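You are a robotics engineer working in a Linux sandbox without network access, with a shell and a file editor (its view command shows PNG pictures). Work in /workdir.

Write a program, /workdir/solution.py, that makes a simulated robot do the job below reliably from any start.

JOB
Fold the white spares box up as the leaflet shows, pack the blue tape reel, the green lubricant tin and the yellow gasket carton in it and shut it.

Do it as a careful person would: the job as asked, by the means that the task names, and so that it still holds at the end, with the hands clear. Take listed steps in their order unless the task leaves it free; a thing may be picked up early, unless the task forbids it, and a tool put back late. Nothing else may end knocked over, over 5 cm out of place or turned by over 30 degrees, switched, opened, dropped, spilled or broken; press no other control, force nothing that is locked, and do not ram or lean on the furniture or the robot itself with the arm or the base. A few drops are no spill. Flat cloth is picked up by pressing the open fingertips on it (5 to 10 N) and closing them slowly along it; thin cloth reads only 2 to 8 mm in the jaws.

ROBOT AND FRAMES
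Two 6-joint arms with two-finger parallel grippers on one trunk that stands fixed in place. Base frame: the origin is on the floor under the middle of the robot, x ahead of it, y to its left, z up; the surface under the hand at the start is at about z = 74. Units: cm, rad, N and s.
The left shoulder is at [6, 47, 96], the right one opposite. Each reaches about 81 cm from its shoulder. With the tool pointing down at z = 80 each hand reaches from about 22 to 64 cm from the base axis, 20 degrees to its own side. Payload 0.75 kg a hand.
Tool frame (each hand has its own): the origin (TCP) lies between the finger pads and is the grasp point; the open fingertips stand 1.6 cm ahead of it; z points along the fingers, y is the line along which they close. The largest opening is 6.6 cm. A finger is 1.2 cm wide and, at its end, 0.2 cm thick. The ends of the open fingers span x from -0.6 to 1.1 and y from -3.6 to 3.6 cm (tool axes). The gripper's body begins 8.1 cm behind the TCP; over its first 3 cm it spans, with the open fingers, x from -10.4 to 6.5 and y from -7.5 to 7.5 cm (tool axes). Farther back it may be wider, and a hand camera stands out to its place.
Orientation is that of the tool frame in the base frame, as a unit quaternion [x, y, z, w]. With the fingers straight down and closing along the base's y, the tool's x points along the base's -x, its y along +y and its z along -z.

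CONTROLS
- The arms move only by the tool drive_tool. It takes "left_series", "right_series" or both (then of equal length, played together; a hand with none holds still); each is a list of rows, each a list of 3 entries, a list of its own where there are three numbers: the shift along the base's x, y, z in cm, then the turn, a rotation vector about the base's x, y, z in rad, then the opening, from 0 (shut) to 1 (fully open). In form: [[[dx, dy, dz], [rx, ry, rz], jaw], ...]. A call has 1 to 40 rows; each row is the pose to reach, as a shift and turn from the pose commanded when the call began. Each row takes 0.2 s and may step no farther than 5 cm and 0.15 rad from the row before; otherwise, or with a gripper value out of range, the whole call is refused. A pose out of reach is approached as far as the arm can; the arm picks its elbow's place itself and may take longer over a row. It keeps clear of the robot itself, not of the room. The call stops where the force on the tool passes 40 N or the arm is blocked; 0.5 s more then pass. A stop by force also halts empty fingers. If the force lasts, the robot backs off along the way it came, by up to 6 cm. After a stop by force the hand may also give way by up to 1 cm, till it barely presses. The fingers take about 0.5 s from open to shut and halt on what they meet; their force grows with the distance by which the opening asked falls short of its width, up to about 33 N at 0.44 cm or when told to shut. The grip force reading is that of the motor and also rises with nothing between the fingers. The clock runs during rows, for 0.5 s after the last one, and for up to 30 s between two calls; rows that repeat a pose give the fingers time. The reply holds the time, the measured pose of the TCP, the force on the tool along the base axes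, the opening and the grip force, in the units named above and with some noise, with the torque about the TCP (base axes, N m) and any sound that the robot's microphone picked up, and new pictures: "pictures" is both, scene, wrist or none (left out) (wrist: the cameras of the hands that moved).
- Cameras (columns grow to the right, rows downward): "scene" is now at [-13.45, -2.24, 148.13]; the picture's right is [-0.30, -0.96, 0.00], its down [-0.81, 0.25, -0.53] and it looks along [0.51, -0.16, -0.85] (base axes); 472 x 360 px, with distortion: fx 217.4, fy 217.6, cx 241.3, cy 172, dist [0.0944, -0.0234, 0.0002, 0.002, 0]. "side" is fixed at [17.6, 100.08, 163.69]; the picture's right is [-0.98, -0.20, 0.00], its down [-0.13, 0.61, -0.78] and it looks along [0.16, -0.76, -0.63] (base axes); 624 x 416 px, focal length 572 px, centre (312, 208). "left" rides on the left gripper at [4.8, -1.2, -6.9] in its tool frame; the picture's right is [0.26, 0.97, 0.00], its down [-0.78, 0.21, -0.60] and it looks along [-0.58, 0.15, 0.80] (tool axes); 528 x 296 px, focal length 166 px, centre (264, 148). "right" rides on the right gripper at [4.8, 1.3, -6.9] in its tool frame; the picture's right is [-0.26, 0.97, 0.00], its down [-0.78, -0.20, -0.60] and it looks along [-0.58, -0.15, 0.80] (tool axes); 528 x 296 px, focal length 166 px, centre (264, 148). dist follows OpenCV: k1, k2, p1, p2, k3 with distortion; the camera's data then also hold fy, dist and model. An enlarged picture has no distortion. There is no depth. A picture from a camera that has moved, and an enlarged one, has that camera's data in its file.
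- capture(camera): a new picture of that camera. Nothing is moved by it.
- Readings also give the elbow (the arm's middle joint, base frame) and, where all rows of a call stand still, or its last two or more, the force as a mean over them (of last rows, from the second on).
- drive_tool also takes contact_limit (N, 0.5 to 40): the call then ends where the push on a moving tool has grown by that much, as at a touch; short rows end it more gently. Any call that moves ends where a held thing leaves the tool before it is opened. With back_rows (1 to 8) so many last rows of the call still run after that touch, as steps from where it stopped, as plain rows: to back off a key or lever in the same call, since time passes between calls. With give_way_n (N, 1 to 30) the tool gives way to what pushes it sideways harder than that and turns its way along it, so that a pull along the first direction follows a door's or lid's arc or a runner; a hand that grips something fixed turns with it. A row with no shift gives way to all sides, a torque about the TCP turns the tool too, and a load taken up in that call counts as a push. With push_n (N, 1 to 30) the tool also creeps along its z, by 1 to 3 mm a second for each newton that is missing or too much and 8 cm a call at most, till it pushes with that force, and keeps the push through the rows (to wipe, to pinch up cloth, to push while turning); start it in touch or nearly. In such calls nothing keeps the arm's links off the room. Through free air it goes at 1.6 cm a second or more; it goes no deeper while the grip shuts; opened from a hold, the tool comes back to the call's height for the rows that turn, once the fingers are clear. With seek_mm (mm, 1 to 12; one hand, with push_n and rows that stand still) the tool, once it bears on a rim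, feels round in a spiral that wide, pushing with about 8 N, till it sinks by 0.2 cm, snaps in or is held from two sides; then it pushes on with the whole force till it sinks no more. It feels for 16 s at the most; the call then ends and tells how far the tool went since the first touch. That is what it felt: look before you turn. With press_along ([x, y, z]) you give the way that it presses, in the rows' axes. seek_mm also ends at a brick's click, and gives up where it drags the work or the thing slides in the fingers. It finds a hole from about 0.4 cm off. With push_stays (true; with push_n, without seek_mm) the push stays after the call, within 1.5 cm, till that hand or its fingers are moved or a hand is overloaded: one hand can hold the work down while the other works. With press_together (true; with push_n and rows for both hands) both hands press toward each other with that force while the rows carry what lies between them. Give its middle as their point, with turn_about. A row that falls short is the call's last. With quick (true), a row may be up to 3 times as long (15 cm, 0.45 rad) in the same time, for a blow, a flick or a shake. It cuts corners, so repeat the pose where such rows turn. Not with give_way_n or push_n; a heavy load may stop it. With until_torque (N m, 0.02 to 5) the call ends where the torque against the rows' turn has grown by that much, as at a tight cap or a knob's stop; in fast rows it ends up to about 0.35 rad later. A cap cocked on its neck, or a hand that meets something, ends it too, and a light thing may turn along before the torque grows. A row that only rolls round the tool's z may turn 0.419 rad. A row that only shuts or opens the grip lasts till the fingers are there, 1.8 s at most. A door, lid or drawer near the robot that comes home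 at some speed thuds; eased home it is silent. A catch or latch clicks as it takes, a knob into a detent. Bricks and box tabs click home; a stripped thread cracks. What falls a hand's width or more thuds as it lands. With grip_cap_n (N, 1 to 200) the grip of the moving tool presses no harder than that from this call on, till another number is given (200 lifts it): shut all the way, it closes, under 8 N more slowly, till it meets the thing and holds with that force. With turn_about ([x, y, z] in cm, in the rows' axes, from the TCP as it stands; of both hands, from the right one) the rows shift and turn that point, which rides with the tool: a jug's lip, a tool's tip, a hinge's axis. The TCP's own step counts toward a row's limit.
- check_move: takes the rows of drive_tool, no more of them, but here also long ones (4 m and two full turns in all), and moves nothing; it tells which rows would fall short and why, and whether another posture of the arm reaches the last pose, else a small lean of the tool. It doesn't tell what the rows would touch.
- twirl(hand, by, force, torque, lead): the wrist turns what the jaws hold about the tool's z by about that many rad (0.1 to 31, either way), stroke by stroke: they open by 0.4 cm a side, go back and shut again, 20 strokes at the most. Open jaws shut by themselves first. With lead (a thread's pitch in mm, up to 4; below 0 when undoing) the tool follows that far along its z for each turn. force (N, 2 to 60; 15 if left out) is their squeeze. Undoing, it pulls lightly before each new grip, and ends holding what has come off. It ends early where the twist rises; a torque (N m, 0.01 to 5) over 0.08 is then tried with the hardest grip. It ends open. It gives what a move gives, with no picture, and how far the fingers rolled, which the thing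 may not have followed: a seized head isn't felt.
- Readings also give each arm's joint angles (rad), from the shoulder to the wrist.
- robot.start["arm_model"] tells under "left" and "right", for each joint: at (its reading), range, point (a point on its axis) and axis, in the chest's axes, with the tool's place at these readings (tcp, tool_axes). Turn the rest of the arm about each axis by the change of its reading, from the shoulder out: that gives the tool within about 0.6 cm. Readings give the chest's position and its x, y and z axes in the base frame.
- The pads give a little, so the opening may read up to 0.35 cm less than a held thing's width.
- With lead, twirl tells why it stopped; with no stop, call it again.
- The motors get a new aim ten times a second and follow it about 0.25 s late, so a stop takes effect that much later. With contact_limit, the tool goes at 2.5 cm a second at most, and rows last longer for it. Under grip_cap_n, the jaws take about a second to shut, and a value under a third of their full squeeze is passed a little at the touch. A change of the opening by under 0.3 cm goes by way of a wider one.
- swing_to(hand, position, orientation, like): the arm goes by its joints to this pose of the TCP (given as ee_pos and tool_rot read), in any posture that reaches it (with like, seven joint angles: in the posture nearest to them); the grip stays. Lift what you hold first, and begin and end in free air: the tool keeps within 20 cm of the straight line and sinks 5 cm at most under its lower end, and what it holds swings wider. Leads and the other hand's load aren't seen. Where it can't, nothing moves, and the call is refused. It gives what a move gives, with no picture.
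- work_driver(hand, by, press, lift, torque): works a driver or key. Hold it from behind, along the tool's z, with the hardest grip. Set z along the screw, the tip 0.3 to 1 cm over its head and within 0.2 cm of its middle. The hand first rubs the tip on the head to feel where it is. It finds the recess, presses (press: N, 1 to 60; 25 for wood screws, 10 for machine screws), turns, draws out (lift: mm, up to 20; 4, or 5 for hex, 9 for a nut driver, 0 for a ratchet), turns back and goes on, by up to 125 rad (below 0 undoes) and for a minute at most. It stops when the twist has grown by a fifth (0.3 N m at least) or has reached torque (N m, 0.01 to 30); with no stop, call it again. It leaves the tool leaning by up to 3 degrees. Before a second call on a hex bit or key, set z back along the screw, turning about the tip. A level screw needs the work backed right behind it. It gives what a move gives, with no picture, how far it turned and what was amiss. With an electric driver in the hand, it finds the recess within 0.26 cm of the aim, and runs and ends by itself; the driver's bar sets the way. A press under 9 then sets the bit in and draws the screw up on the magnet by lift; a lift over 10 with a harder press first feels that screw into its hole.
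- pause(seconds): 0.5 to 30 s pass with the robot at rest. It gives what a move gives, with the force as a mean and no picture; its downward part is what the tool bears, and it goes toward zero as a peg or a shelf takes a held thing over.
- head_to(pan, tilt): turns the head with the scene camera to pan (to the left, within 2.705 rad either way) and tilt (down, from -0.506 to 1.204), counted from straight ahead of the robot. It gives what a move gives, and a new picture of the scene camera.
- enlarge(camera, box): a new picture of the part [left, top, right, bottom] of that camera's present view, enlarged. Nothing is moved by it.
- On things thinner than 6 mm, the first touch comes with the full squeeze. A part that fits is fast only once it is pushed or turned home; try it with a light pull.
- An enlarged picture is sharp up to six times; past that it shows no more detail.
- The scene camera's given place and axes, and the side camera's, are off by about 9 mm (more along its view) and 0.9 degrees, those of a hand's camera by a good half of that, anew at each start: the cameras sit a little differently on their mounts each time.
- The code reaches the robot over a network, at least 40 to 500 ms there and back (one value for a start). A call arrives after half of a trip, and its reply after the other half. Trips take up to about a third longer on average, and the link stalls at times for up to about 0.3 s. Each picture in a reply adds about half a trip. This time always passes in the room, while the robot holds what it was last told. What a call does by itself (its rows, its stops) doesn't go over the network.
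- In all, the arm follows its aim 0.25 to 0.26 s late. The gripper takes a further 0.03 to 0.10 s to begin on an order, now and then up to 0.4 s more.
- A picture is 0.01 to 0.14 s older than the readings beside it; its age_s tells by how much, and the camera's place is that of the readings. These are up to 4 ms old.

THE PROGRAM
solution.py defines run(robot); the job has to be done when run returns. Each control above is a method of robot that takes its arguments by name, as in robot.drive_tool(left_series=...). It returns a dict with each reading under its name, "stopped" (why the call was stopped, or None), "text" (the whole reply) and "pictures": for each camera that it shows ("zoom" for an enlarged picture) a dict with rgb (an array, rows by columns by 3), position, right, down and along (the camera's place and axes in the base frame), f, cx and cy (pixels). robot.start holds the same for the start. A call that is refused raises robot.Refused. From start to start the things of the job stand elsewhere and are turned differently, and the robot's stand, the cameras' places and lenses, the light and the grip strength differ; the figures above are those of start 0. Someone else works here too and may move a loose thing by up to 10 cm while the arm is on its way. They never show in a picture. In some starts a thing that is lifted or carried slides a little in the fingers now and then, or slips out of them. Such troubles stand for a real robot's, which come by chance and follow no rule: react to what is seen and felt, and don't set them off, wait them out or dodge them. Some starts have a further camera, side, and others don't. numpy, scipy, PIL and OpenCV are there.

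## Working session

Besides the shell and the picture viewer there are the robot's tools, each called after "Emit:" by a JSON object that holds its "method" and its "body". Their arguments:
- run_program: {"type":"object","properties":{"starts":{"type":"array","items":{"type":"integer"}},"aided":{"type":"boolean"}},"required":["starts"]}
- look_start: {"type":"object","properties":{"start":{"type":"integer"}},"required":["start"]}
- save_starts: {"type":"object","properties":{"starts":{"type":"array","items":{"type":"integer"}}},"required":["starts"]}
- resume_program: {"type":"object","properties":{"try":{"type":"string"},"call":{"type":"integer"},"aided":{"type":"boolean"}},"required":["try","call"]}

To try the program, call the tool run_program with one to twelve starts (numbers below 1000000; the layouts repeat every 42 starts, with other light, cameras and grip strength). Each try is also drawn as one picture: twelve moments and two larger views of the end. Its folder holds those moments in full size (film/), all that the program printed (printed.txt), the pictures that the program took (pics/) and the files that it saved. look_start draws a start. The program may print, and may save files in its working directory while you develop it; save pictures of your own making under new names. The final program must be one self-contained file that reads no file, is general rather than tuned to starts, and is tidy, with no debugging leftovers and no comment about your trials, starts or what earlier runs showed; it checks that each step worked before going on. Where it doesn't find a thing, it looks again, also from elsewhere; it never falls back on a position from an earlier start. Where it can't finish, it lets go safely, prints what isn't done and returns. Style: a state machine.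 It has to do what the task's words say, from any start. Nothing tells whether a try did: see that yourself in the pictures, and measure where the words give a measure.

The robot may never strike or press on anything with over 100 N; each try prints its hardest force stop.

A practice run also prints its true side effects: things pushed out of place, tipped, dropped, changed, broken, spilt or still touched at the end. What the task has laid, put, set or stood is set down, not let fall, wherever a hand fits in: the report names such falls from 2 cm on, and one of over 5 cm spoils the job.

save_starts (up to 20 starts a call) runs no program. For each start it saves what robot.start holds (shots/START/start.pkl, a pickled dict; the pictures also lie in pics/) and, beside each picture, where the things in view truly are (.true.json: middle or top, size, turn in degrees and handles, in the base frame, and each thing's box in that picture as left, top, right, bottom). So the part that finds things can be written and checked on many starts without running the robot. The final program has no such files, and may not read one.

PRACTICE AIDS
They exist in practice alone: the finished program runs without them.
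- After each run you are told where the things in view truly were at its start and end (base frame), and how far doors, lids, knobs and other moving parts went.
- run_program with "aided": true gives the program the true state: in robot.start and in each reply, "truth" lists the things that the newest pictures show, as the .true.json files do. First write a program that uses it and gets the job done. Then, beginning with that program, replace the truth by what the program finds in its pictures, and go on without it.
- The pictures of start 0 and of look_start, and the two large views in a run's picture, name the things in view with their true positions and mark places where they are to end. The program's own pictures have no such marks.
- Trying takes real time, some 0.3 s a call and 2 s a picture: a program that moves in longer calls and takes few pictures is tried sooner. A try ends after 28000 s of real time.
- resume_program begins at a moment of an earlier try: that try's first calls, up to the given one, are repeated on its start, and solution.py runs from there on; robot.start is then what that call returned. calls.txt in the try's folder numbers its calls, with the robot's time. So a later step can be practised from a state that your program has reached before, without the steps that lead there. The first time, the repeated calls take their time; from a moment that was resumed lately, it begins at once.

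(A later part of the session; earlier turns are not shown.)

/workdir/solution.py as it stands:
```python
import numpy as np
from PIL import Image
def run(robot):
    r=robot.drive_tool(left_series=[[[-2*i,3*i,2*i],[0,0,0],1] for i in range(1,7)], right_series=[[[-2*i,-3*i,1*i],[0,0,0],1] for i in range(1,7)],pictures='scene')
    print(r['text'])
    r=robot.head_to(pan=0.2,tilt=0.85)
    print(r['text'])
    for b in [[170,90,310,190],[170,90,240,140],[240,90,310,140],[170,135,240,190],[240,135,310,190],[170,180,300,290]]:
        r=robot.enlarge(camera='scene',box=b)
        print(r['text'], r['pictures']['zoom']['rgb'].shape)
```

```bash
cd /workdir; ls -R runs | head -60; cat runs/004_start0/calls.txt; cat > /tmp/mont.py <<'E'
import sys
from PIL import Image
out=sys.argv[1]; n=int(sys.argv[2]); sc=float(sys.argv[3]); fs=sys.argv[4:]
ims=[Image.open(f).convert('RGB') for f in fs]
ims=[m.resize((int(m.size[0]*sc),int(m.size[1]*sc)),Image.LANCZOS) for m in ims]
W=max(m.size[0] for m in ims);H=max(m.size[1] for m in ims)
o=Image.new('RGB',(W*n,H*((len(ims)+n-1)//n)))
for i,m in enumerate(ims): o.paste(m,((i%n)*W,(i//n)*H))
o.save(out)
E
mkdir -p tools; cp /tmp/mont.py tools/; python3 tools/mont.py /tmp/m.png 3 1.3 runs/004_start0/pics/*zoom*.png
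```

```text
runs:
004_start0

runs/004_start0:
calls.txt
film
film.png
pics
printed.txt
solution.py

runs/004_start0/film:
00_0s.png
01_0s.png
02_2s.png
03_2s.png
04_2s.png
05_2s.png
06_3s.png
07_3s.png
08_3s.png
09_3s.png
10_4s.png
11_4s.png

runs/004_start0/pics:
000_left.json
000_left.png
000_right.json
000_right.png
000_scene.json
000_scene.png
000_side.json
000_side.png
001_scene.json
001_scene.png
002_scene.json
002_scene.png
003_zoom.json
003_zoom.png
004_zoom.json
004_zoom.png
005_zoom.json
005_zoom.png
006_zoom.json
006_zoom.png
007_zoom.json
007_zoom.png
008_zoom.json
008_zoom.png
1 1.9 s drive_tool
2 3.3 s head_to
3 3.4 s enlarge
4 3.5 s enlarge
5 3.6 s enlarge
6 3.7 s enlarge
7 3.9 s enlarge
8 4.0 s enlarge
```

View /tmp/m.png

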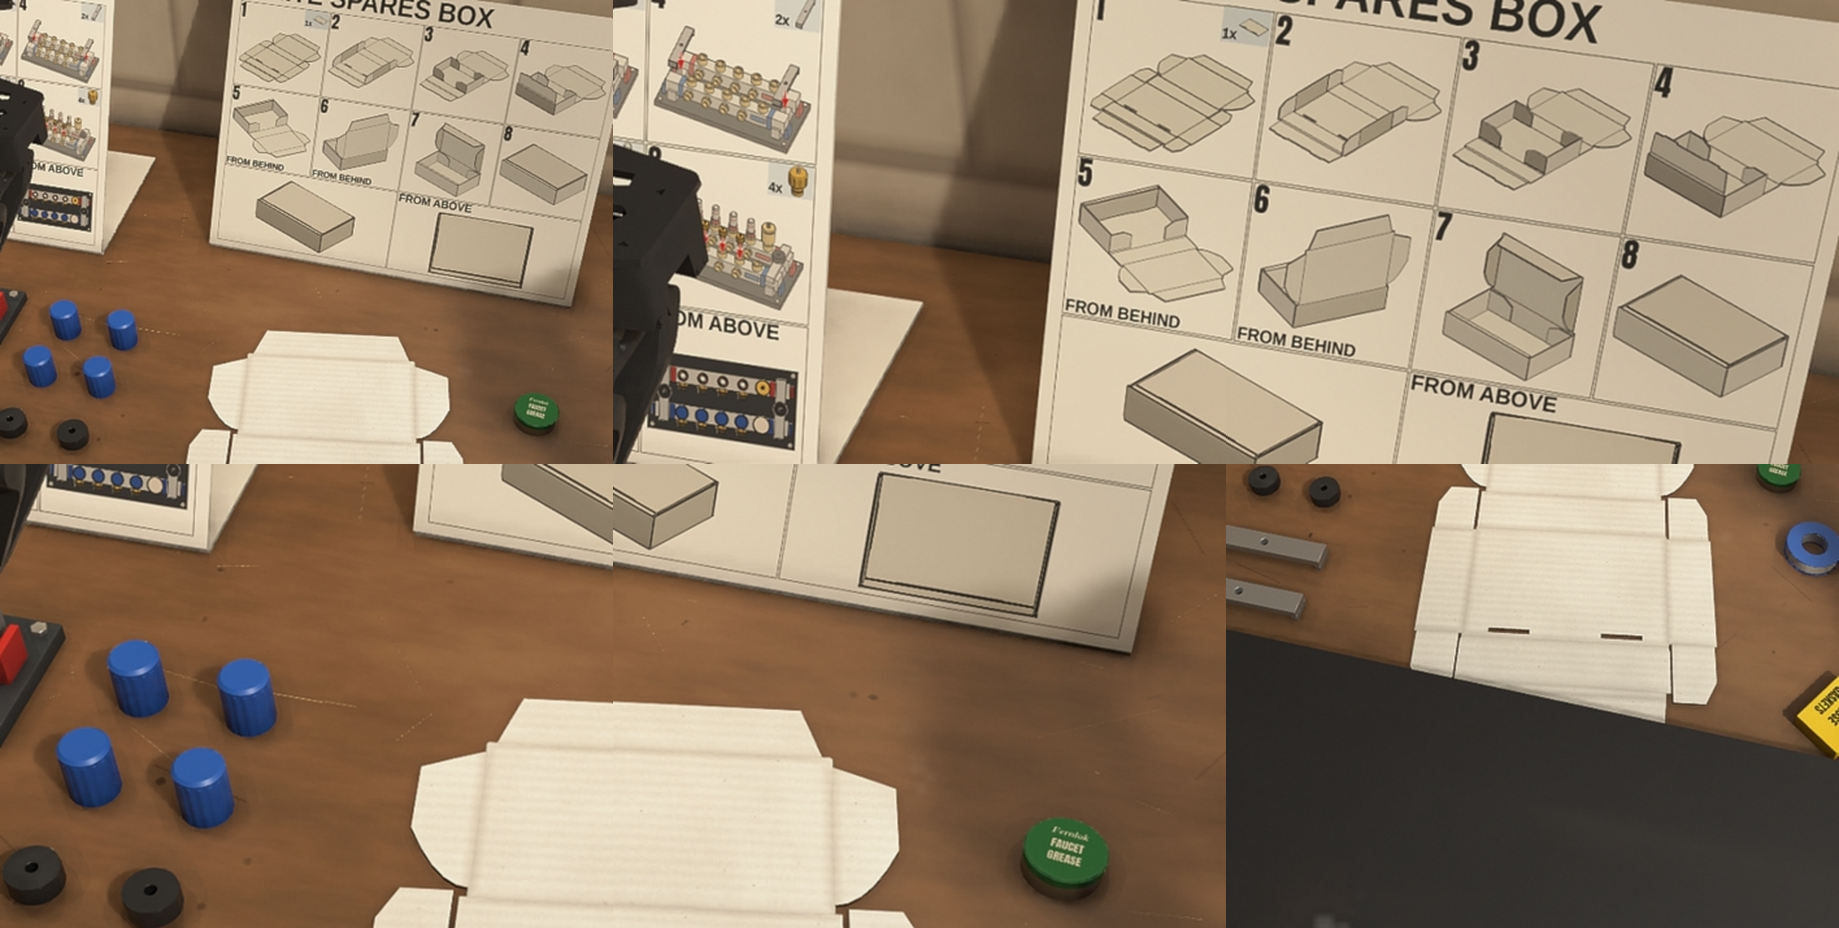

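```bash
cd /workdir; python3 tools/mont.py /tmp/m.png 1 3 runs/004_start0/pics/005_zoom.png; cat > /tmp/a.py <<'E'
import json,glob,pickle,os
import numpy as np
for s in list(range(45))+[52]:
    seen={}
    for f in glob.glob(f'shots/{s}/pics/*.true.json'):
        for t in json.load(open(f))['things']:
            seen[t['name']]=t
    g=lambda n:(seen[n]['centre'][:2],seen[n]['yaw']) if n in seen else None
    d=pickle.load(open(f'shots/{s}/start.pkl','rb'))
    print(s,g('white spares box'),g('blue tape reel'),g('green lubricant tin'),g('yellow gasket carton'),seen['white spares box']['centre'][2],seen['white spares box']['size'],'side' in d['pictures'], [n for n in seen if 'spares' in n and n not in ('white spares box','white spares box inside')].__len__())
E
python3 /tmp/a.py
```

```text
0 ([33.5, 11.3], -81.0) ([42.2, -10.7], -2.0) ([50.9, -6.8], -97.0) ([25.6, -13.5], 143.0) 74.1 [18.3, 11.8, 0.3] True 10
1 ([36.8, 10.7], -86.0) ([36.2, -11.1], 43.0) ([50.0, -6.0], 155.0) ([58.4, -14.0], 104.0) 74.1 [18.3, 11.8, 0.3] True 9
2 ([27.7, 19.2], -116.0) ([26.0, -0.3], -98.0) ([54.5, -3.4], -78.0) ([38.0, -4.3], -177.0) 74.1 [18.3, 11.8, 0.3] True 5
3 ([32.8, 17.7], -125.0) ([57.0, -2.9], -54.0) ([48.5, -11.7], 4.0) ([31.1, -4.1], -154.0) 74.1 [18.3, 11.8, 0.3] True 9
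4 ([29.5, 11.8], -97.0) ([31.5, -9.0], -10.0) ([57.7, -8.7], -110.0) ([41.9, -13.3], 103.0) 74.1 [18.3, 11.8, 0.3] True 9
5 ([33.5, 28.4], -73.0) ([50.4, 8.7], 58.0) ([39.1, 7.2], 12.0) ([32.6, -0.7], -38.0) 74.1 [18.3, 11.8, 0.3] True 7
6 ([34.8, 11.9], -88.0) ([34.0, -9.1], 68.0) ([56.8, -10.0], -111.0) ([47.5, -4.2], 52.0) 74.1 [18.3, 11.8, 0.3] True 11
7 ([30.2, 13.8], -122.0) ([42.0, -11.7], 124.0) ([25.3, -5.9], 156.0) ([50.6, -8.3], -125.0) 74.1 [18.3, 11.8, 0.3] True 11
8 ([35.8, 15.3], -66.0) ([23.2, 0.0], 8.0) ([37.1, -2.3], -39.0) ([45.6, -9.4], 132.0) 74.1 [18.3, 11.8, 0.3] True 4
9 ([26.7, 20.2], -79.0) ([31.4, -0.1], 138.0) ([50.3, 8.0], -45.0) ([42.4, 0.0], 90.0) 74.1 [18.3, 11.8, 0.3] True 5
10 ([44.9, 10.3], 3.0) ([32.3, -7.4], -166.0) ([44.9, -12.2], -114.0) ([62.5, -13.3], -23.0) 74.1 [18.3, 11.8, 0.3] True 8
11 ([31.6, 15.2], -51.0) ([37.3, -7.3], -149.0) ([54.7, 4.9], 111.0) ([50.3, -3.8], -81.0) 74.1 [18.3, 11.8, 0.3] True 9
12 ([26.9, 3.9], -87.0) ([57.2, -16.6], 87.0) ([55.4, -8.2], -151.0) ([35.8, -13.2], -71.0) 74.1 [18.3, 11.8, 0.3] True 7
13 ([32.1, 16.6], -111.0) ([24.4, -3.4], -88.0) ([41.9, -6.0], 123.0) ([51.9, -3.2], -156.0) 74.1 [18.3, 11.8, 0.3] True 7
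14 ([37.3, 14.4], -86.0) ([27.9, -6.5], -1.0) ([47.1, -12.4], 70.0) ([35.9, -15.6], -101.0) 74.1 [18.3, 11.8, 0.3] True 8
15 ([37.0, 12.8], -72.0) ([35.0, -10.5], -43.0) ([54.0, -10.6], 123.0) ([26.2, -7.1], 110.0) 74.1 [18.3, 11.8, 0.3] True 8
16 ([30.3, 27.7], -81.0) ([27.8, 4.7], -117.0) ([56.5, 4.7], 93.0) ([39.1, 8.1], -109.0) 74.1 [18.3, 11.8, 0.3] True 5
17 ([34.8, 28.6], -71.0) ([37.3, 4.7], -58.0) ([47.2, 11.3], -28.0) ([57.6, 8.9], -164.0) 74.1 [18.3, 11.8, 0.3] True 4
18 ([23.6, 16.1], -76.0) ([36.5, -0.1], -78.0) ([50.9, 5.4], 4.0) ([45.3, -2.3], 170.0) 74.1 [18.3, 11.8, 0.3] True 4
19 ([37.6, 15.1], -96.0) ([34.3, -8.6], 19.0) ([55.9, -4.4], 64.0) ([45.2, -10.5], 121.0) 74.1 [18.3, 11.8, 0.3] True 11
20 ([30.1, 7.5], -86.0) ([32.9, -12.5], 134.0) ([47.4, -17.5], -3.0) ([56.2, -17.2], -35.0) 74.1 [18.3, 11.8, 0.3] True 11
21 ([31.5, 13.8], -94.0) ([25.3, -5.8], -47.0) ([54.7, -3.0], 178.0) ([41.7, -11.3], 110.0) 74.1 [18.3, 11.8, 0.3] True 8
22 ([32.1, 12.5], -97.0) ([25.4, -13.8], 92.0) ([35.5, -8.8], -105.0) ([57.2, -9.3], -163.0) 74.1 [18.3, 11.8, 0.3] True 9
23 ([44.7, 30.0], -61.0) ([47.7, 9.7], 6.0) ([43.4, -3.1], 106.0) ([58.8, 12.7], 0.0) 74.1 [18.3, 11.8, 0.3] True 5
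24 ([36.0, 18.0], -67.0) ([29.1, -8.9], 101.0) ([45.1, -1.4], -123.0) ([55.3, 6.7], -69.0) 74.1 [18.3, 11.8, 0.3] True 6
25 ([36.2, 18.1], -112.0) ([44.2, -8.9], -171.0) ([33.4, -4.2], -162.0) ([55.0, -3.4], 163.0) 74.1 [18.3, 11.8, 0.3] True 8
26 ([35.5, 21.6], -90.0) ([28.4, 2.9], -108.0) ([54.8, 4.7], -136.0) ([40.5, 0.5], -15.0) 74.1 [18.3, 11.8, 0.3] True 9
27 ([40.9, 14.9], -26.0) ([30.8, -3.2], -117.0) ([54.1, -9.8], 158.0) ([45.2, -10.3], -156.0) 74.1 [18.3, 11.8, 0.3] True 9
28 ([37.4, 14.8], -94.0) ([30.2, -5.9], 79.0) ([54.3, -9.6], 158.0) ([38.9, -5.1], 96.0) 74.1 [18.3, 11.8, 0.3] True 6
29 ([31.6, 19.6], -87.0) ([40.8, -0.9], 171.0) ([51.4, -4.4], -152.0) ([59.9, 5.0], -22.0) 74.1 [18.3, 11.8, 0.3] True 8
30 ([30.2, 22.5], -96.0) ([35.8, -3.4], -123.0) ([54.9, 6.7], -146.0) ([52.6, -3.1], -22.0) 74.1 [18.3, 11.8, 0.3] True 8
31 ([33.6, -0.5], -74.0) ([49.9, -18.2], -95.0) ([34.8, -20.5], -124.0) ([58.3, -18.8], 120.0) 74.1 [18.3, 11.8, 0.3] True 6
32 ([43.1, 23.2], -71.0) ([49.9, 0.6], 24.0) ([37.6, -4.9], 56.0) ([38.3, 2.6], 163.0) 74.1 [18.3, 11.8, 0.3] True 8
33 ([40.0, 14.2], -61.0) ([34.8, -14.5], 7.0) ([55.7, 0.9], -40.0) ([43.7, -8.1], 113.0) 74.1 [18.3, 11.8, 0.3] True 8
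34 ([38.2, 9.3], -92.0) ([36.6, -9.1], -125.0) ([58.5, -14.3], -18.0) ([50.5, -12.4], 121.0) 74.1 [18.3, 11.8, 0.3] True 7
35 ([31.7, 11.1], -97.0) ([47.5, -8.9], -48.0) ([57.5, -5.1], 80.0) ([36.4, -12.2], 128.0) 74.1 [18.3, 11.8, 0.3] True 5
36 ([37.5, 13.2], -98.0) ([26.6, -5.6], -75.0) ([50.1, -7.6], 106.0) ([37.9, -8.9], 105.0) 74.1 [18.3, 11.8, 0.3] True 9
37 ([37.7, 15.0], -103.0) ([43.0, -5.5], -3.0) ([54.4, -5.9], 70.0) ([35.0, -5.0], -55.0) 74.1 [18.3, 11.8, 0.3] True 9
38 ([33.0, 20.9], -60.0) ([24.2, 2.1], -111.0) ([46.4, -1.5], 126.0) ([34.7, -4.5], -103.0) 74.1 [18.3, 11.8, 0.3] True 7
39 ([37.2, 13.3], -89.0) ([47.1, -4.7], 77.0) ([35.5, -11.3], -99.0) ([46.3, -14.0], -88.0) 74.1 [18.3, 11.8, 0.3] True 9
40 ([36.4, 8.9], -93.0) ([63.4, -10.5], 148.0) ([55.2, -13.0], 71.0) ([34.0, -13.0], -153.0) 74.1 [18.3, 11.8, 0.3] True 8
41 ([32.3, 7.8], -52.0) ([37.5, -10.4], 100.0) ([54.5, 2.2], -77.0) ([46.6, -13.4], 149.0) 74.1 [18.3, 11.8, 0.3] True 11
42 ([33.5, 11.3], -81.0) ([42.2, -10.7], -2.0) ([50.9, -6.8], -97.0) ([25.6, -13.5], 143.0) 74.1 [18.3, 11.8, 0.3] True 7
43 ([36.8, 10.7], -86.0) ([36.2, -11.1], 43.0) ([50.0, -6.0], 155.0) ([58.4, -14.0], 104.0) 74.1 [18.3, 11.8, 0.3] True 3
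44 ([27.7, 19.2], -116.0) ([26.0, -0.3], -98.0) ([54.5, -3.4], -78.0) ([38.0, -4.3], -177.0) 74.1 [18.3, 11.8, 0.3] True 5
52 ([44.9, 10.3], 3.0) ([32.3, -7.4], -166.0) ([44.9, -12.2], -114.0) ([62.5, -13.3], -23.0) 74.1 [18.3, 11.8, 0.3] True 8
```

View /tmp/m.png

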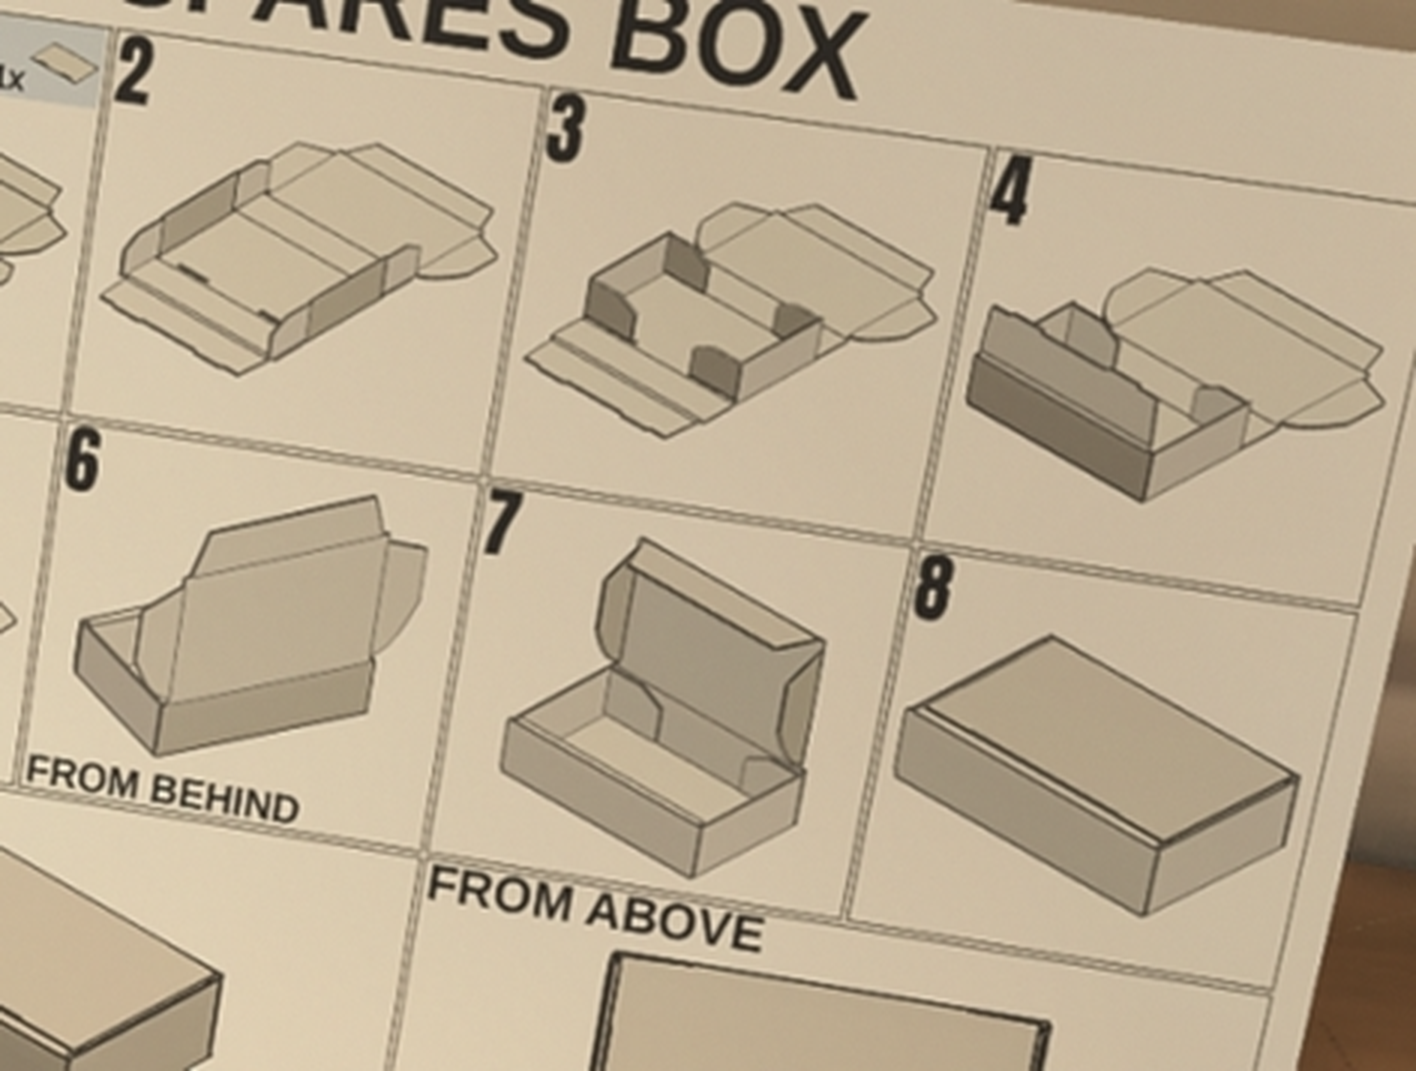

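View /workdir/runs/004_start0/film.png

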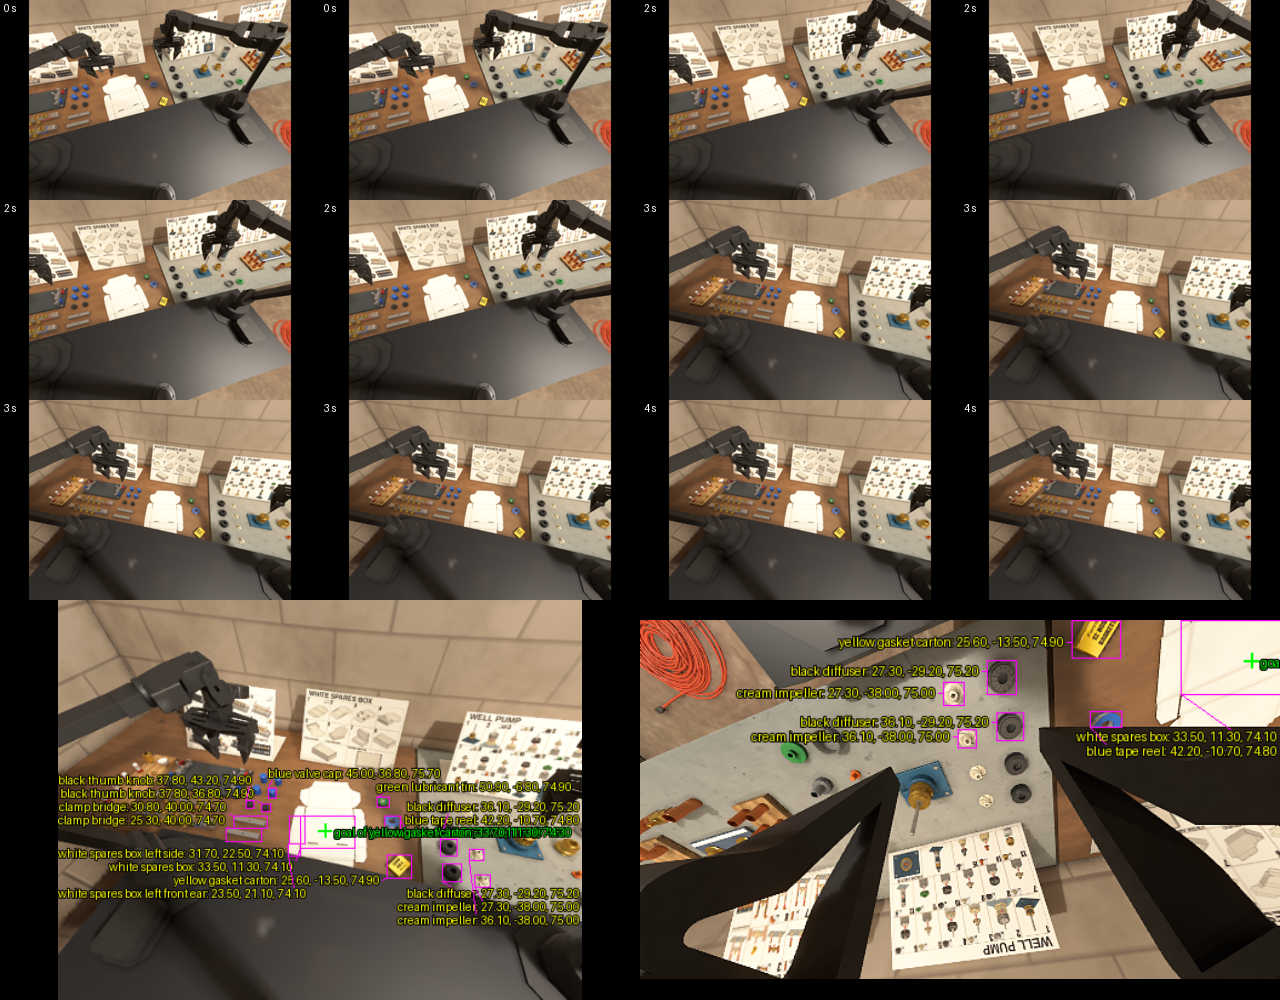

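```bash
cd /workdir; pip list 2>/dev/null | head -50; which gcc g++ cc; cat > /tmp/a.py <<'E'
import json,glob,pickle,os
import numpy as np
from collections import defaultdict
acc=defaultdict(lambda:defaultdict(list))
for s in list(range(42)):
    seen={}
    for f in glob.glob(f'shots/{s}/pics/*.true.json'):
        for t in json.load(open(f))['things']:
            seen[t['name']]=t
    b=seen['white spares box'];c=np.array(b['centre']);a=np.radians(b['yaw'])
    R=np.array([[np.cos(a),np.sin(a),0],[-np.sin(a),np.cos(a),0],[0,0,1]])
    for n,t in seen.items():
        if 'spares box ' in n:
            for k in ('centre','pivot','top'):
                if k in t: acc[n][k].append(R@(np.array(t[k])-c))
            if 'handles' in t: acc[n]['h'].append(R@(np.array(t['handles'][0])-c))
            if 'axis' in t: acc[n]['axis'].append(R@np.array(t['axis']))
            if 'shut_open' in t: acc[n]['so'].append(t['shut_open'])
np.set_printoptions(precision=2,suppress=True)
for n in acc: print(n[17:],len(acc[n]['centre']),{k:np.mean(v,0) for k,v in acc[n].items() if len(v)})
E
python3 /tmp/a.py
```

```text
inside 0 {'top': array([0.  , 0.17, 0.2 ])}
back wall 33 {'centre': array([-0.  ,  8.07,  0.  ]), 'pivot': array([0.  , 5.91, 0.  ]), 'axis': array([1., 0., 0.]), 'so': array([90.,  0.])}
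left back ear 34 {'centre': array([-11.29,   8.  ,   0.  ]), 'pivot': array([-11.37,   5.55,   0.  ]), 'h': array([-10.42,   9.79,   0.  ]), 'axis': array([1., 0., 0.]), 'so': array([90.,  0.])}
left side 36 {'centre': array([-11.32,  -0.01,   0.  ]), 'pivot': array([-9.14, -0.01,  0.  ]), 'axis': array([-0.,  1.,  0.]), 'so': array([90.,  0.])}
lid 20 {'centre': array([-0.02, 15.63,  0.  ]), 'pivot': array([-0.01, 10.22,  0.  ]), 'axis': array([1., 0., 0.]), 'so': array([90.,  0.])}
left lid wing 24 {'centre': array([-10.27,  15.89,   0.  ]), 'pivot': array([-8.71, 15.62,  0.  ]), 'h': array([-11.41,  16.85,   0.  ]), 'axis': array([-0.,  1.,  0.]), 'so': array([90.,  0.])}
front wall 29 {'centre': array([ 0.01, -8.08,  0.  ]), 'pivot': array([ 0.02, -5.91,  0.  ]), 'axis': array([-1.,  0.,  0.]), 'so': array([90.,  0.])}
left front ear 27 {'centre': array([-11.28,  -8.29,   0.  ]), 'pivot': array([-11.37,  -5.57,   0.  ]), 'h': array([-10.41, -10.38,   0.  ]), 'axis': array([-1.,  0.,  0.]), 'so': array([90.,  0.])}
right back ear 20 {'centre': array([11.28,  8.01,  0.  ]), 'pivot': array([11.38,  5.57,  0.  ]), 'h': array([10.86,  9.83,  0.  ]), 'axis': array([1., 0., 0.]), 'so': array([90.,  0.])}
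wall top 26 {'centre': array([  0.  , -10.56,   0.  ]), 'pivot': array([  0.  , -10.22,   0.  ]), 'axis': array([-1.,  0.,  0.]), 'so': array([90.,  0.])}
right side 24 {'centre': array([11.32, -0.01,  0.  ]), 'pivot': array([ 9.15, -0.01,  0.  ]), 'axis': array([-0., -1.,  0.]), 'so': array([90.,  0.])}
inner wall 18 {'centre': array([ -0.01, -13.02,   0.  ]), 'pivot': array([ -0.01, -10.88,   0.  ]), 'h': array([ -0.  , -14.32,   0.  ]), 'axis': array([-1.,  0.,  0.]), 'so': array([90.,  0.])}
right lid wing 11 {'centre': array([10.24, 15.91,  0.  ]), 'pivot': array([ 8.67, 15.66,  0.  ]), 'h': array([11.36, 16.9 ,  0.  ]), 'axis': array([ 0., -1.,  0.]), 'so': array([90.,  0.])}
lid flap 3 {'centre': array([ 0.01, 22.75,  0.  ]), 'pivot': array([ 0.03, 20.99,  0.  ]), 'h': array([ 0.08, 23.7 ,  0.  ]), 'axis': array([ 1., -0.,  0.]), 'so': array([90.,  0.])}
right front ear 20 {'centre': array([11.3 , -8.27,  0.  ]), 'pivot': array([11.38, -5.58,  0.  ]), 'h': array([ 10.89, -10.36,   0.  ]), 'axis': array([-1., -0.,  0.]), 'so': array([90.,  0.])}which: no gcc in (/usr/local/sbin:/usr/local/bin:/usr/sbin:/usr/bin:/sbin:/bin)
which: no g++ in (/usr/local/sbin:/usr/local/bin:/usr/sbin:/usr/bin:/sbin:/bin)
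which: no cc in (/usr/local/sbin:/usr/local/bin:/usr/sbin:/usr/bin:/sbin:/bin)
```

```bash
mkdir -p /workdir/src; cd /workdir; cat > src/base0.py <<'E'
import numpy as np, pickle, os, time
import cv2
from scipy.spatial.transform import Rotation as Rot, Slerp
np.set_printoptions(precision=2,suppress=True,linewidth=200)
DOWN=np.array([[-1.,0,0],[0,1,0],[0,0,-1]])
def rv(v): return Rot.from_rotvec(np.array(v,float)).as_matrix()
class Rig:
    def __init__(s,robot):
        s.r=robot; s.last=robot.start; s.cmd={}; s.jaw={}; s.n=0
        for h in ('left','right'):
            s.cmd[h]=s.pose(h); s.jaw[h]=min(1,robot.start[h+'_gripper_width']/6.6)
    def pose(s,h):
        return np.array(s.last[h+'_ee_pos'],float),Rot.from_quat(s.last[h+'_tool_rot']).as_matrix()
    def go(s,step=2.0,hold=0,ang=0.12,**kw):
        tg={h:kw.pop(h) for h in ('left','right') if h in kw}
        n=1
        for h,(p,R,j) in tg.items():
            p0,R0=s.cmd[h]
            n=max(n,int(np.ceil(np.linalg.norm(np.array(p)-p0)/step)),int(np.ceil(Rot.from_matrix(R@R0.T).magnitude()/ang)))
        n=min(n,40-hold)
        for h,(p,R,j) in tg.items():
            p0,R0=s.cmd[h]; d=np.array(p)-p0; w=Rot.from_matrix(R@R0.T).as_rotvec()
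            kw[h+'_series']=[[(d*min(1,i/n)).tolist(),(w*min(1,i/n)).tolist(),float(j)] for i in range(1,n+1+hold)]
            s.cmd[h]=(np.array(p,float),R); s.jaw[h]=j
        s.last=s.r.drive_tool(**kw)
        return s.last
    def save(s,r,name):
        pickle.dump(r,open(f'{name}.pkl','wb'))
E
cat src/base0.py > solution.py; cat >> solution.py <<'E'
def run(robot):
    print(os.getcwd(), os.listdir('.'))
    g=Rig(robot)
    g.go(left=([25,42,105],DOWN,1),right=([25,-35,105],DOWN,1))
    r=robot.head_to(pan=0.3,tilt=0.95); g.save(r,'h')
    print(r.keys())
    for i,b in enumerate([[150,110,310,230],[170,130,250,190],[230,130,310,190],[170,170,250,230],[230,170,310,230]]):
        r=robot.enlarge(camera='scene',box=b); g.save(r,f'z{i}')
    print(r.keys(), {k:v for k,v in r['pictures']['zoom'].items() if k!='rgb'})
    r=g.go(left=([38,16,92],DOWN,1),pictures='both'); g.save(r,'a'); print(r['text'])
    r=robot.capture(camera='side'); g.save(r,'b')
    r=g.go(left=([38,16,92],DOWN,0),hold=3,pictures='both'); g.save(r,'c'); print(r['text'])
    r=robot.enlarge(camera='left',box=[200,80,340,160]); g.save(r,'d')
E
```

```text
(no output)
```

Emit:
{"method": "run_program", "body": {"starts": [10], "aided": true}}

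```text
start 10: the program ran to its end; ended at 12 s after 11 calls; force stops 0; side effects: none; picture: runs/005_start10/film.png
truly, at the start (base frame, cm): white spares box middle [44.9, 10.3, 74.1], turned 3.0 degrees; blue tape reel middle [32.3, -7.4, 74.8], turned -166.0 degrees; white spares box inside top [44.9, 10.5, 74.3], turned 3.0 degrees; green lubricant tin middle [44.9, -12.2, 74.9], turned -114.0 degrees; yellow gasket carton middle [62.5, -13.3, 74.9], turned -23.0 degrees; black diffuser middle [36.1, -29.2, 75.2], turned -90.0 degrees; black diffuser middle [27.3, -29.2, 75.2], turned -90.0 degrees; white spares box left back ear middle [33.2, 17.8, 74.1], turned to 0.0 degrees (shut 90.0, open 0.0); white spares box left front ear middle [34.0, 1.5, 74.1], turned to -0.0 degrees (shut 90.0, open 0.0); white spares box left side middle [33.6, 9.8, 74.1], turned to 0.0 degrees (shut 90.0, open 0.0); white spares box inner wall middle [45.5, -2.7, 74.1], turned to 0.0 degrees (shut 90.0, open 0.0); white spares box left lid wing middle [33.9, 25.7, 74.1], turned to 0.0 degrees (shut 90.0, open 0.0); black diffuser middle [44.9, -29.2, 75.2], turned -90.0 degrees; white spares box wall top middle [45.4, -0.2, 74.1], turned to -0.0 degrees (shut 90.0, open 0.0); white spares box back wall middle [44.5, 18.4, 74.1], turned to -0.0 degrees (shut 90.0, open 0.0); white spares box front wall middle [45.3, 2.2, 74.1], turned to -0.0 degrees (shut 90.0, open 0.0)
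truly, at the end (base frame, cm): white spares box middle [44.9, 10.3, 74.1], turned 3.0 degrees; blue tape reel middle [32.3, -7.4, 74.8], turned -166.0 degrees; white spares box inside top [44.9, 10.5, 74.3], turned 3.0 degrees; green lubricant tin middle [44.9, -12.2, 74.9], turned -114.0 degrees; yellow gasket carton middle [62.5, -13.3, 74.9], turned -23.0 degrees; white spares box left back ear middle [33.2, 17.8, 74.1], turned to 0.0 degrees (shut 90.0, open 0.0); white spares box back wall middle [44.5, 18.4, 74.1], turned to -0.0 degrees (shut 90.0, open 0.0); white spares box left side middle [33.6, 9.8, 74.1], turned to 0.0 degrees (shut 90.0, open 0.0); white spares box left lid wing middle [33.9, 25.7, 74.1], turned to 0.0 degrees (shut 90.0, open 0.0); white spares box lid middle [44.2, 25.9, 74.1], turned to -0.0 degrees (shut 90.0, open 0.0); white spares box left front ear middle [34.0, 1.5, 74.1], turned to -0.0 degrees (shut 90.0, open 0.0); white spares box front wall middle [45.3, 2.2, 74.1], turned to -0.0 degrees (shut 90.0, open 0.0); white spares box lid flap middle [43.8, 33.0, 74.1], turned to 0.0 degrees (shut 90.0, open 0.0); white spares box right back ear middle [55.8, 18.9, 74.1], turned to 0.0 degrees (shut 90.0, open 0.0); white spares box wall top middle [45.4, -0.2, 74.1], turned to -0.0 degrees (shut 90.0, open 0.0); white spares box right side middle [56.2, 10.9, 74.1], turned to 0.0 degrees (shut 90.0, open 0.0)
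truly, parts that move: white spares box left back ear turns from 90 (shut) to 0 (open) degrees: 0 at the start, 0 to 0 on the way, 0 at the end; white spares box left front ear turns from 90 (shut) to 0 (open) degrees: -0 at the start, -0 to -0 on the way, -0 at the end; white spares box left side turns from 90 (shut) to 0 (open) degrees: 0 at the start, 0 to 0 on the way, 0 at the end; white spares box inner wall turns from 90 (shut) to 0 (open) degrees: 0 at the start, 0 to 0 on the way, 0 at the end; white spares box left lid wing turns from 90 (shut) to 0 (open) degrees: 0 at the start, 0 to 0 on the way, 0 at the end; white spares box wall top turns from 90 (shut) to 0 (open) degrees: -0 at the start, -0 to -0 on the way, -0 at the end; white spares box back wall turns from 90 (shut) to 0 (open) degrees: -0 at the start, -0 to -0 on the way, -0 at the end; white spares box front wall turns from 90 (shut) to 0 (open) degrees: -0 at the start, -0 to -0 on the way, -0 at the end
/workdir/runs/005_start10 ['.link', 'solution.py', 'printed.txt', 'pics']
dict_keys(['stopped', 'text', 'time', 'left_ee_pos', 'left_tool_rot', 'left_wrist_force', 'left_ft_torque', 'left_gripper_width', 'left_finger_force', 'left_joint angles', 'left_elbow', 'right_ee_pos', 'right_tool_rot', 'right_wrist_force', 'right_ft_torque', 'right_gripper_width', 'right_finger_force', 'right_joint angles', 'right_elbow', 'chest position', 'chest axes', 'head pan, tilt', 'truth', 'pictures'])
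dict_keys(['stopped', 'text', '5.95 times; it has an f, cx and cy of its own', 'truth', 'pictures']) {'position': array([-13.05,   2.37, 148.59]), 'right': array([ 0.3 , -0.96,  0.  ]), 'down': array([-0.78, -0.24, -0.58]), 'along': array([ 0.56,  0.17, -0.81]), 'f': 1250.1, 'cx': 67.4, 'cy': 13.1, 'age_s': 0.052}
time: 9.9
left_ee_pos: [37.71, 16.4, 92.08]
left_tool_rot: [0.001, 1.0, -0.001, 0.0]
left_wrist_force: [-3.9, 4.6, -0.7]
left_ft_torque: [-0.06, 0.01, -0.05]
left_gripper_width: 6.6
left_finger_force: 0.1
left_joint angles: [0.768, 0.347, 0.0, 1.567, 0.002, 1.227, 0.764]
left_elbow: [17.37, 35.88, 122.34]
right_ee_pos: [25.08, -34.74, 105.43]
right_tool_rot: [-0.001, 1.0, 0.005, -0.001]
right_wrist_force: [2.2, 1.4, 1.0]
right_ft_torque: [-0.02, -0.05, -0.09]
right_gripper_width: 6.6
right_finger_force: 0.1
right_joint angles: [0.562, -0.44, 0.0, 2.019, 0.01, 1.559, 0.559]
right_elbow: [-0.15, -51.02, 125.66]
left joints allow a turn about the tool's z of: [3.84, -2.269]
chest position: [-0.01, -0.01, 95.99]
chest axes: [[1.0, 0.0, 0.0], [0.0, 1.0, 0.0], [0.0, 0.0, 1.0]]
head pan, tilt: [0.3, 0.949]
time: 11.9
left_ee_pos: [37.76, 16.22, 92.1]
left_tool_rot: [0.0, 1.0, -0.003, -0.001]
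left_wrist_force: [-1.0, 1.0, 0.9]
left_mean force: [-2.35, 2.6, -0.02]
left_ft_torque: [0.06, 0.05, 0.03]
left_gripper_width: 0.01
left_finger_force: 21.8
left_joint angles: [0.768, 0.351, 0.0, 1.562, 0.005, 1.227, 0.764]
left_elbow: [17.48, 35.83, 122.05]
right_ee_pos: [25.07, -34.76, 105.42]
right_tool_rot: [-0.001, 1.0, 0.005, -0.001]
right_wrist_force: [2.8, 1.9, 0.2]
right_mean force: [1.98, 2.21, 1.14]
right_ft_torque: [0.0, -0.02, -0.06]
right_gripper_width: 6.6
right_finger_force: 0.1
right_joint angles: [0.562, -0.44, 0.0, 2.019, 0.01, 1.559, 0.559]
right_elbow: [-0.15, -51.02, 125.66]
left joints allow a turn about the tool's z of: [3.84, -2.269]
chest position: [-0.01, -0.01, 95.99]
chest axes: [[1.0, 0.0, 0.0], [0.0, 1.0, 0.0], [0.0, 0.0, 1.0]]
head pan, tilt: [0.3, 0.949]
```

```bash
cd /workdir; ls runs/005_start10/pics/*.png; python3 tools/mont.py /tmp/m.png 3 1 runs/005_start10/pics/00[3-9]*.png runs/005_start10/pics/01*.png
```

```text
runs/005_start10/pics/000_left.png
runs/005_start10/pics/000_right.png
runs/005_start10/pics/000_scene.png
runs/005_start10/pics/000_side.png
runs/005_start10/pics/002_scene.png
runs/005_start10/pics/003_zoom.png
runs/005_start10/pics/004_zoom.png
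runs/005_start10/pics/005_zoom.png
runs/005_start10/pics/006_zoom.png
runs/005_start10/pics/007_zoom.png
runs/005_start10/pics/008_left.png
runs/005_start10/pics/008_scene.png
runs/005_start10/pics/009_side.png
runs/005_start10/pics/010_left.png
runs/005_start10/pics/010_scene.png
runs/005_start10/pics/011_zoom.png
```

View /tmp/m.png

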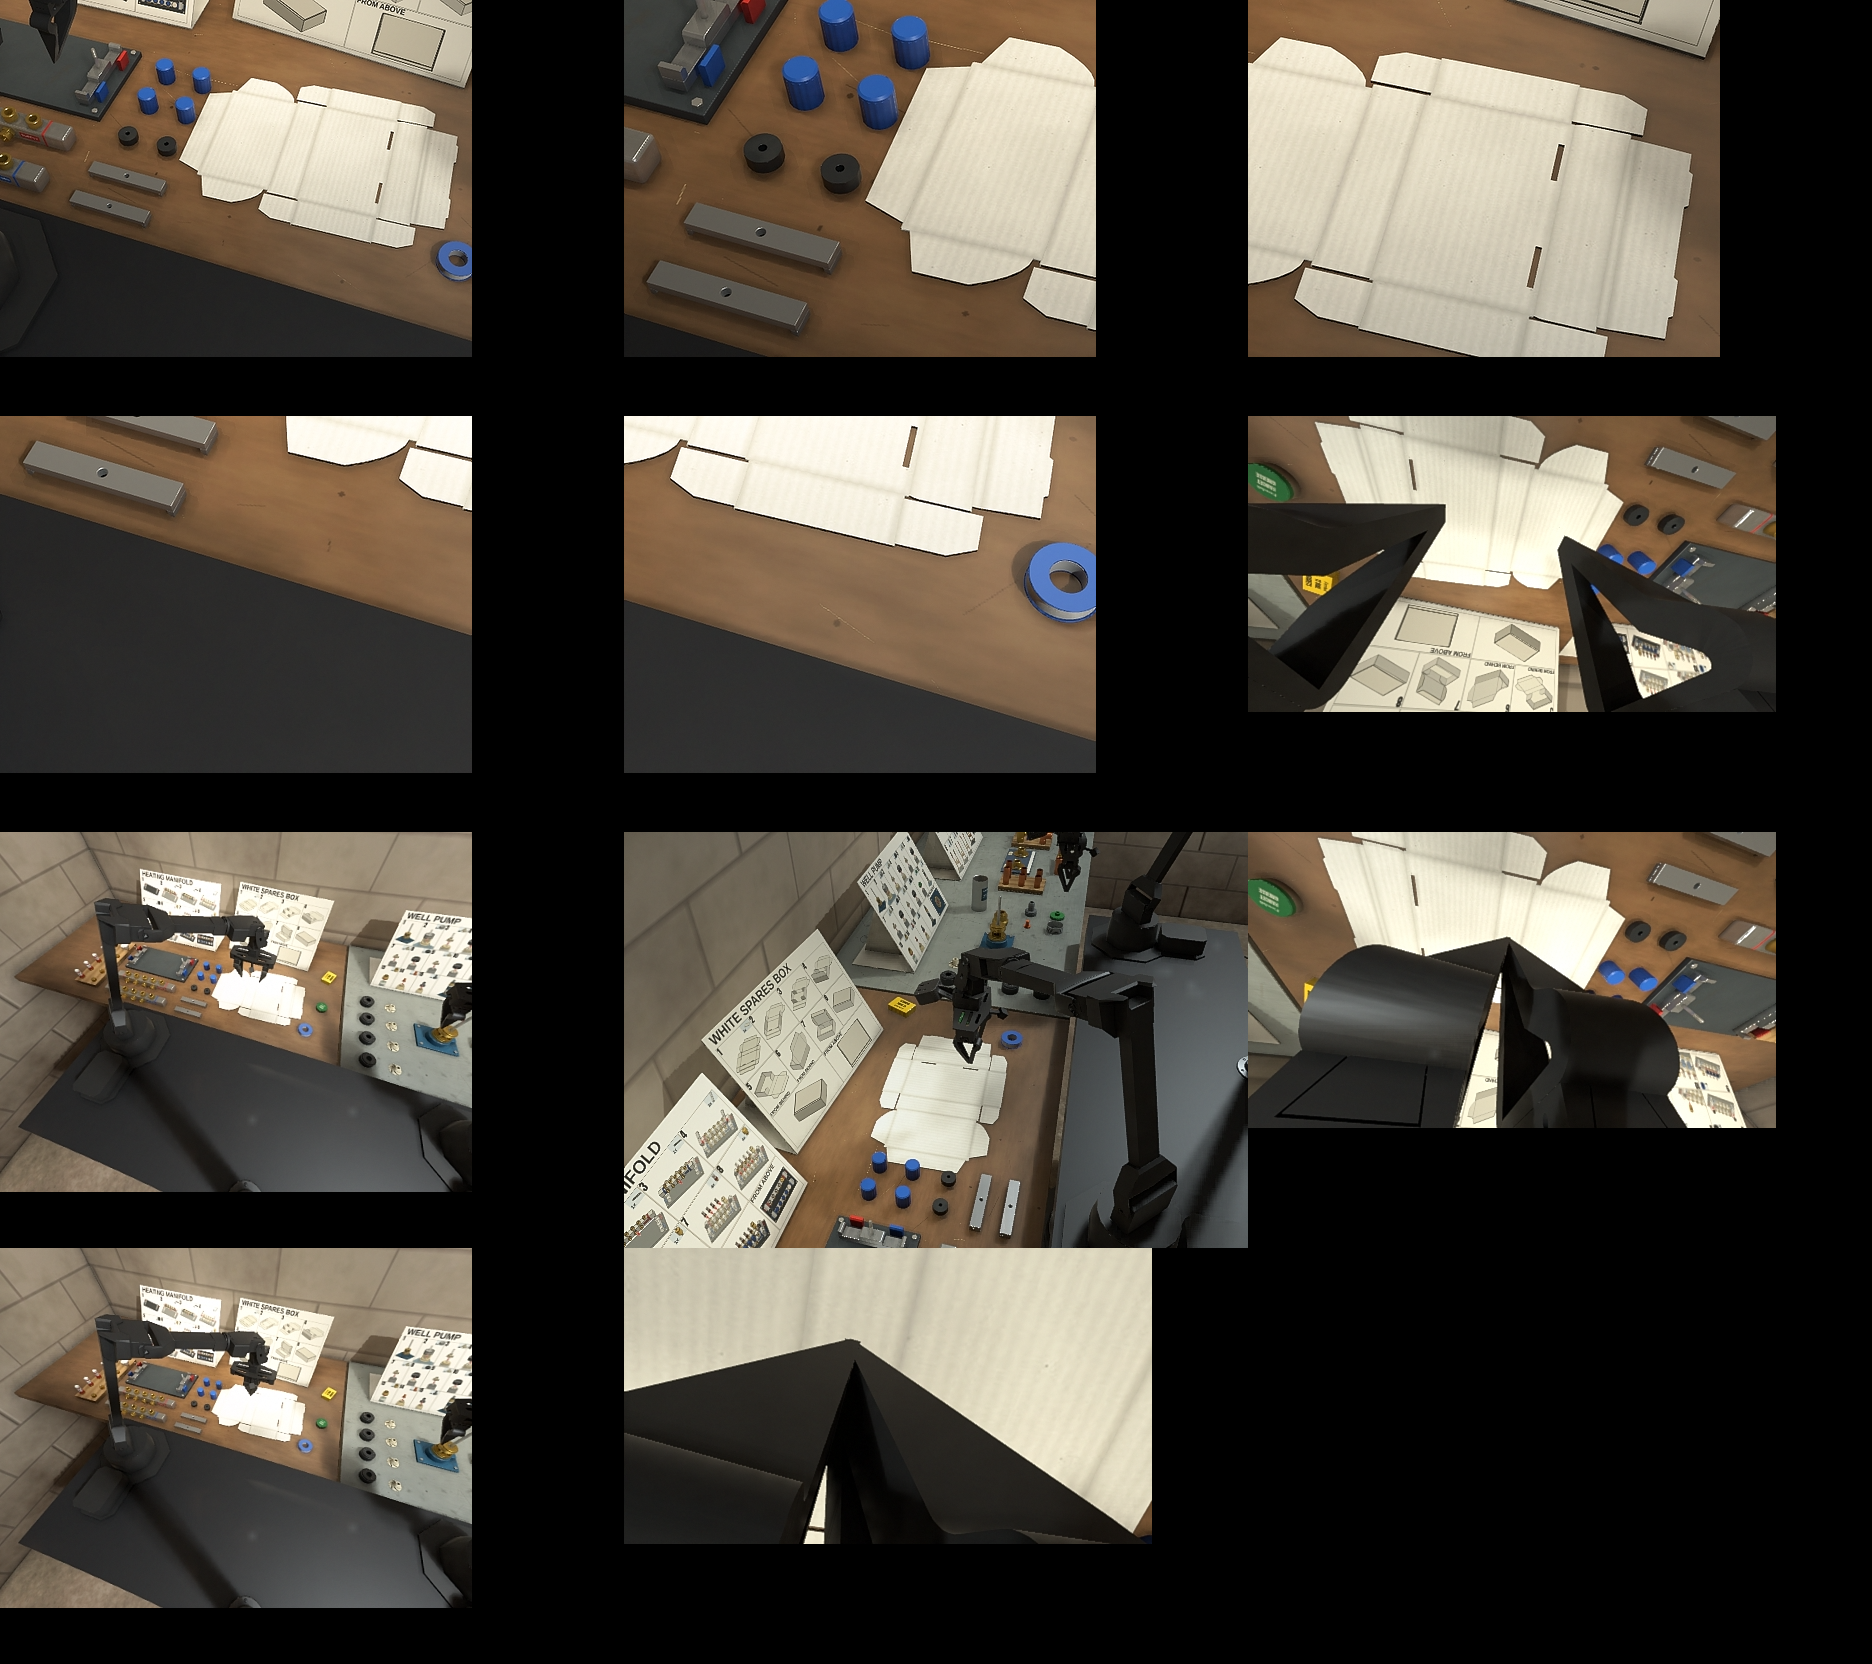

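```bash
cd /workdir; cat > /tmp/r.py <<'E'
import pickle,numpy as np,cv2
def proj(c,P):
    d=P-c['position']; z=d@c['along']
    return np.stack([c['cx']+c['f']*(d@c['right'])/z,c['cy']+c['f']*(d@c['down'])/z],-1)
S=36
u=np.arange(-15,15,1/S);v=np.arange(26,-17,-1/S)
U,V=np.meshgrid(u,v)
a=np.radians(3.0);c0=np.array([44.9,10.3,74.3])
P=c0+U[...,None]*np.array([np.cos(a),np.sin(a),0])+V[...,None]*np.array([-np.sin(a),np.cos(a),0])
out=np.zeros(U.shape+(3,),np.uint8)
for i in [0,3,4,1,2]:
    c=pickle.load(open(f'runs/005_start10/z{i}.pkl','rb'))['pictures']['zoom']
    print(c['right'],c['down'],c['along'],c['f'],c['cx'],c['cy'])
    q=proj(c,P).astype(np.float32)
    im=cv2.remap(c['rgb'],q[...,0]-.5,q[...,1]-.5,cv2.INTER_CUBIC)
    m=(q[...,0]>2)&(q[...,0]<469)&(q[...,1]>2)&(q[...,1]<354)
    out[m]=im[m]
for x in range(-15,16):
    cv2.line(out,((x+15)*S,0),((x+15)*S,out.shape[0]),(0,120,255) if x%5 else (255,0,0),1) if x%5==0 else cv2.line(out,((x+15)*S,0),((x+15)*S,15),(0,120,255),1)
for y in range(-17,27):
    cv2.line(out,(0,(26-y)*S),(out.shape[1] if y%5==0 else 15,(26-y)*S),(255,0,0),1)
cv2.imwrite('/tmp/m.png',out[...,::-1])
E
python3 /tmp/r.py
```

```text
[ 0.2956 -0.9553  0.    ] [-0.7771 -0.2405 -0.5816] [ 0.5556  0.1719 -0.8135] 627.2 268.9 184.3
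[ 0.2957 -0.9553  0.    ] [-0.7771 -0.2405 -0.5816] [ 0.5556  0.1719 -0.8135] 1247.6 420.2 13.6
[ 0.2957 -0.9553  0.    ] [-0.7771 -0.2405 -0.5816] [ 0.5556  0.1719 -0.8135] 1250.1 67.4 13.1
[ 0.2956 -0.9553  0.    ] [-0.7771 -0.2405 -0.5816] [ 0.5556  0.1719 -0.8135] 1248.8 420.2 249.2
[ 0.2957 -0.9553  0.    ] [-0.7771 -0.2405 -0.5816] [ 0.5556  0.1719 -0.8135] 1251.4 67.4 249.6
```

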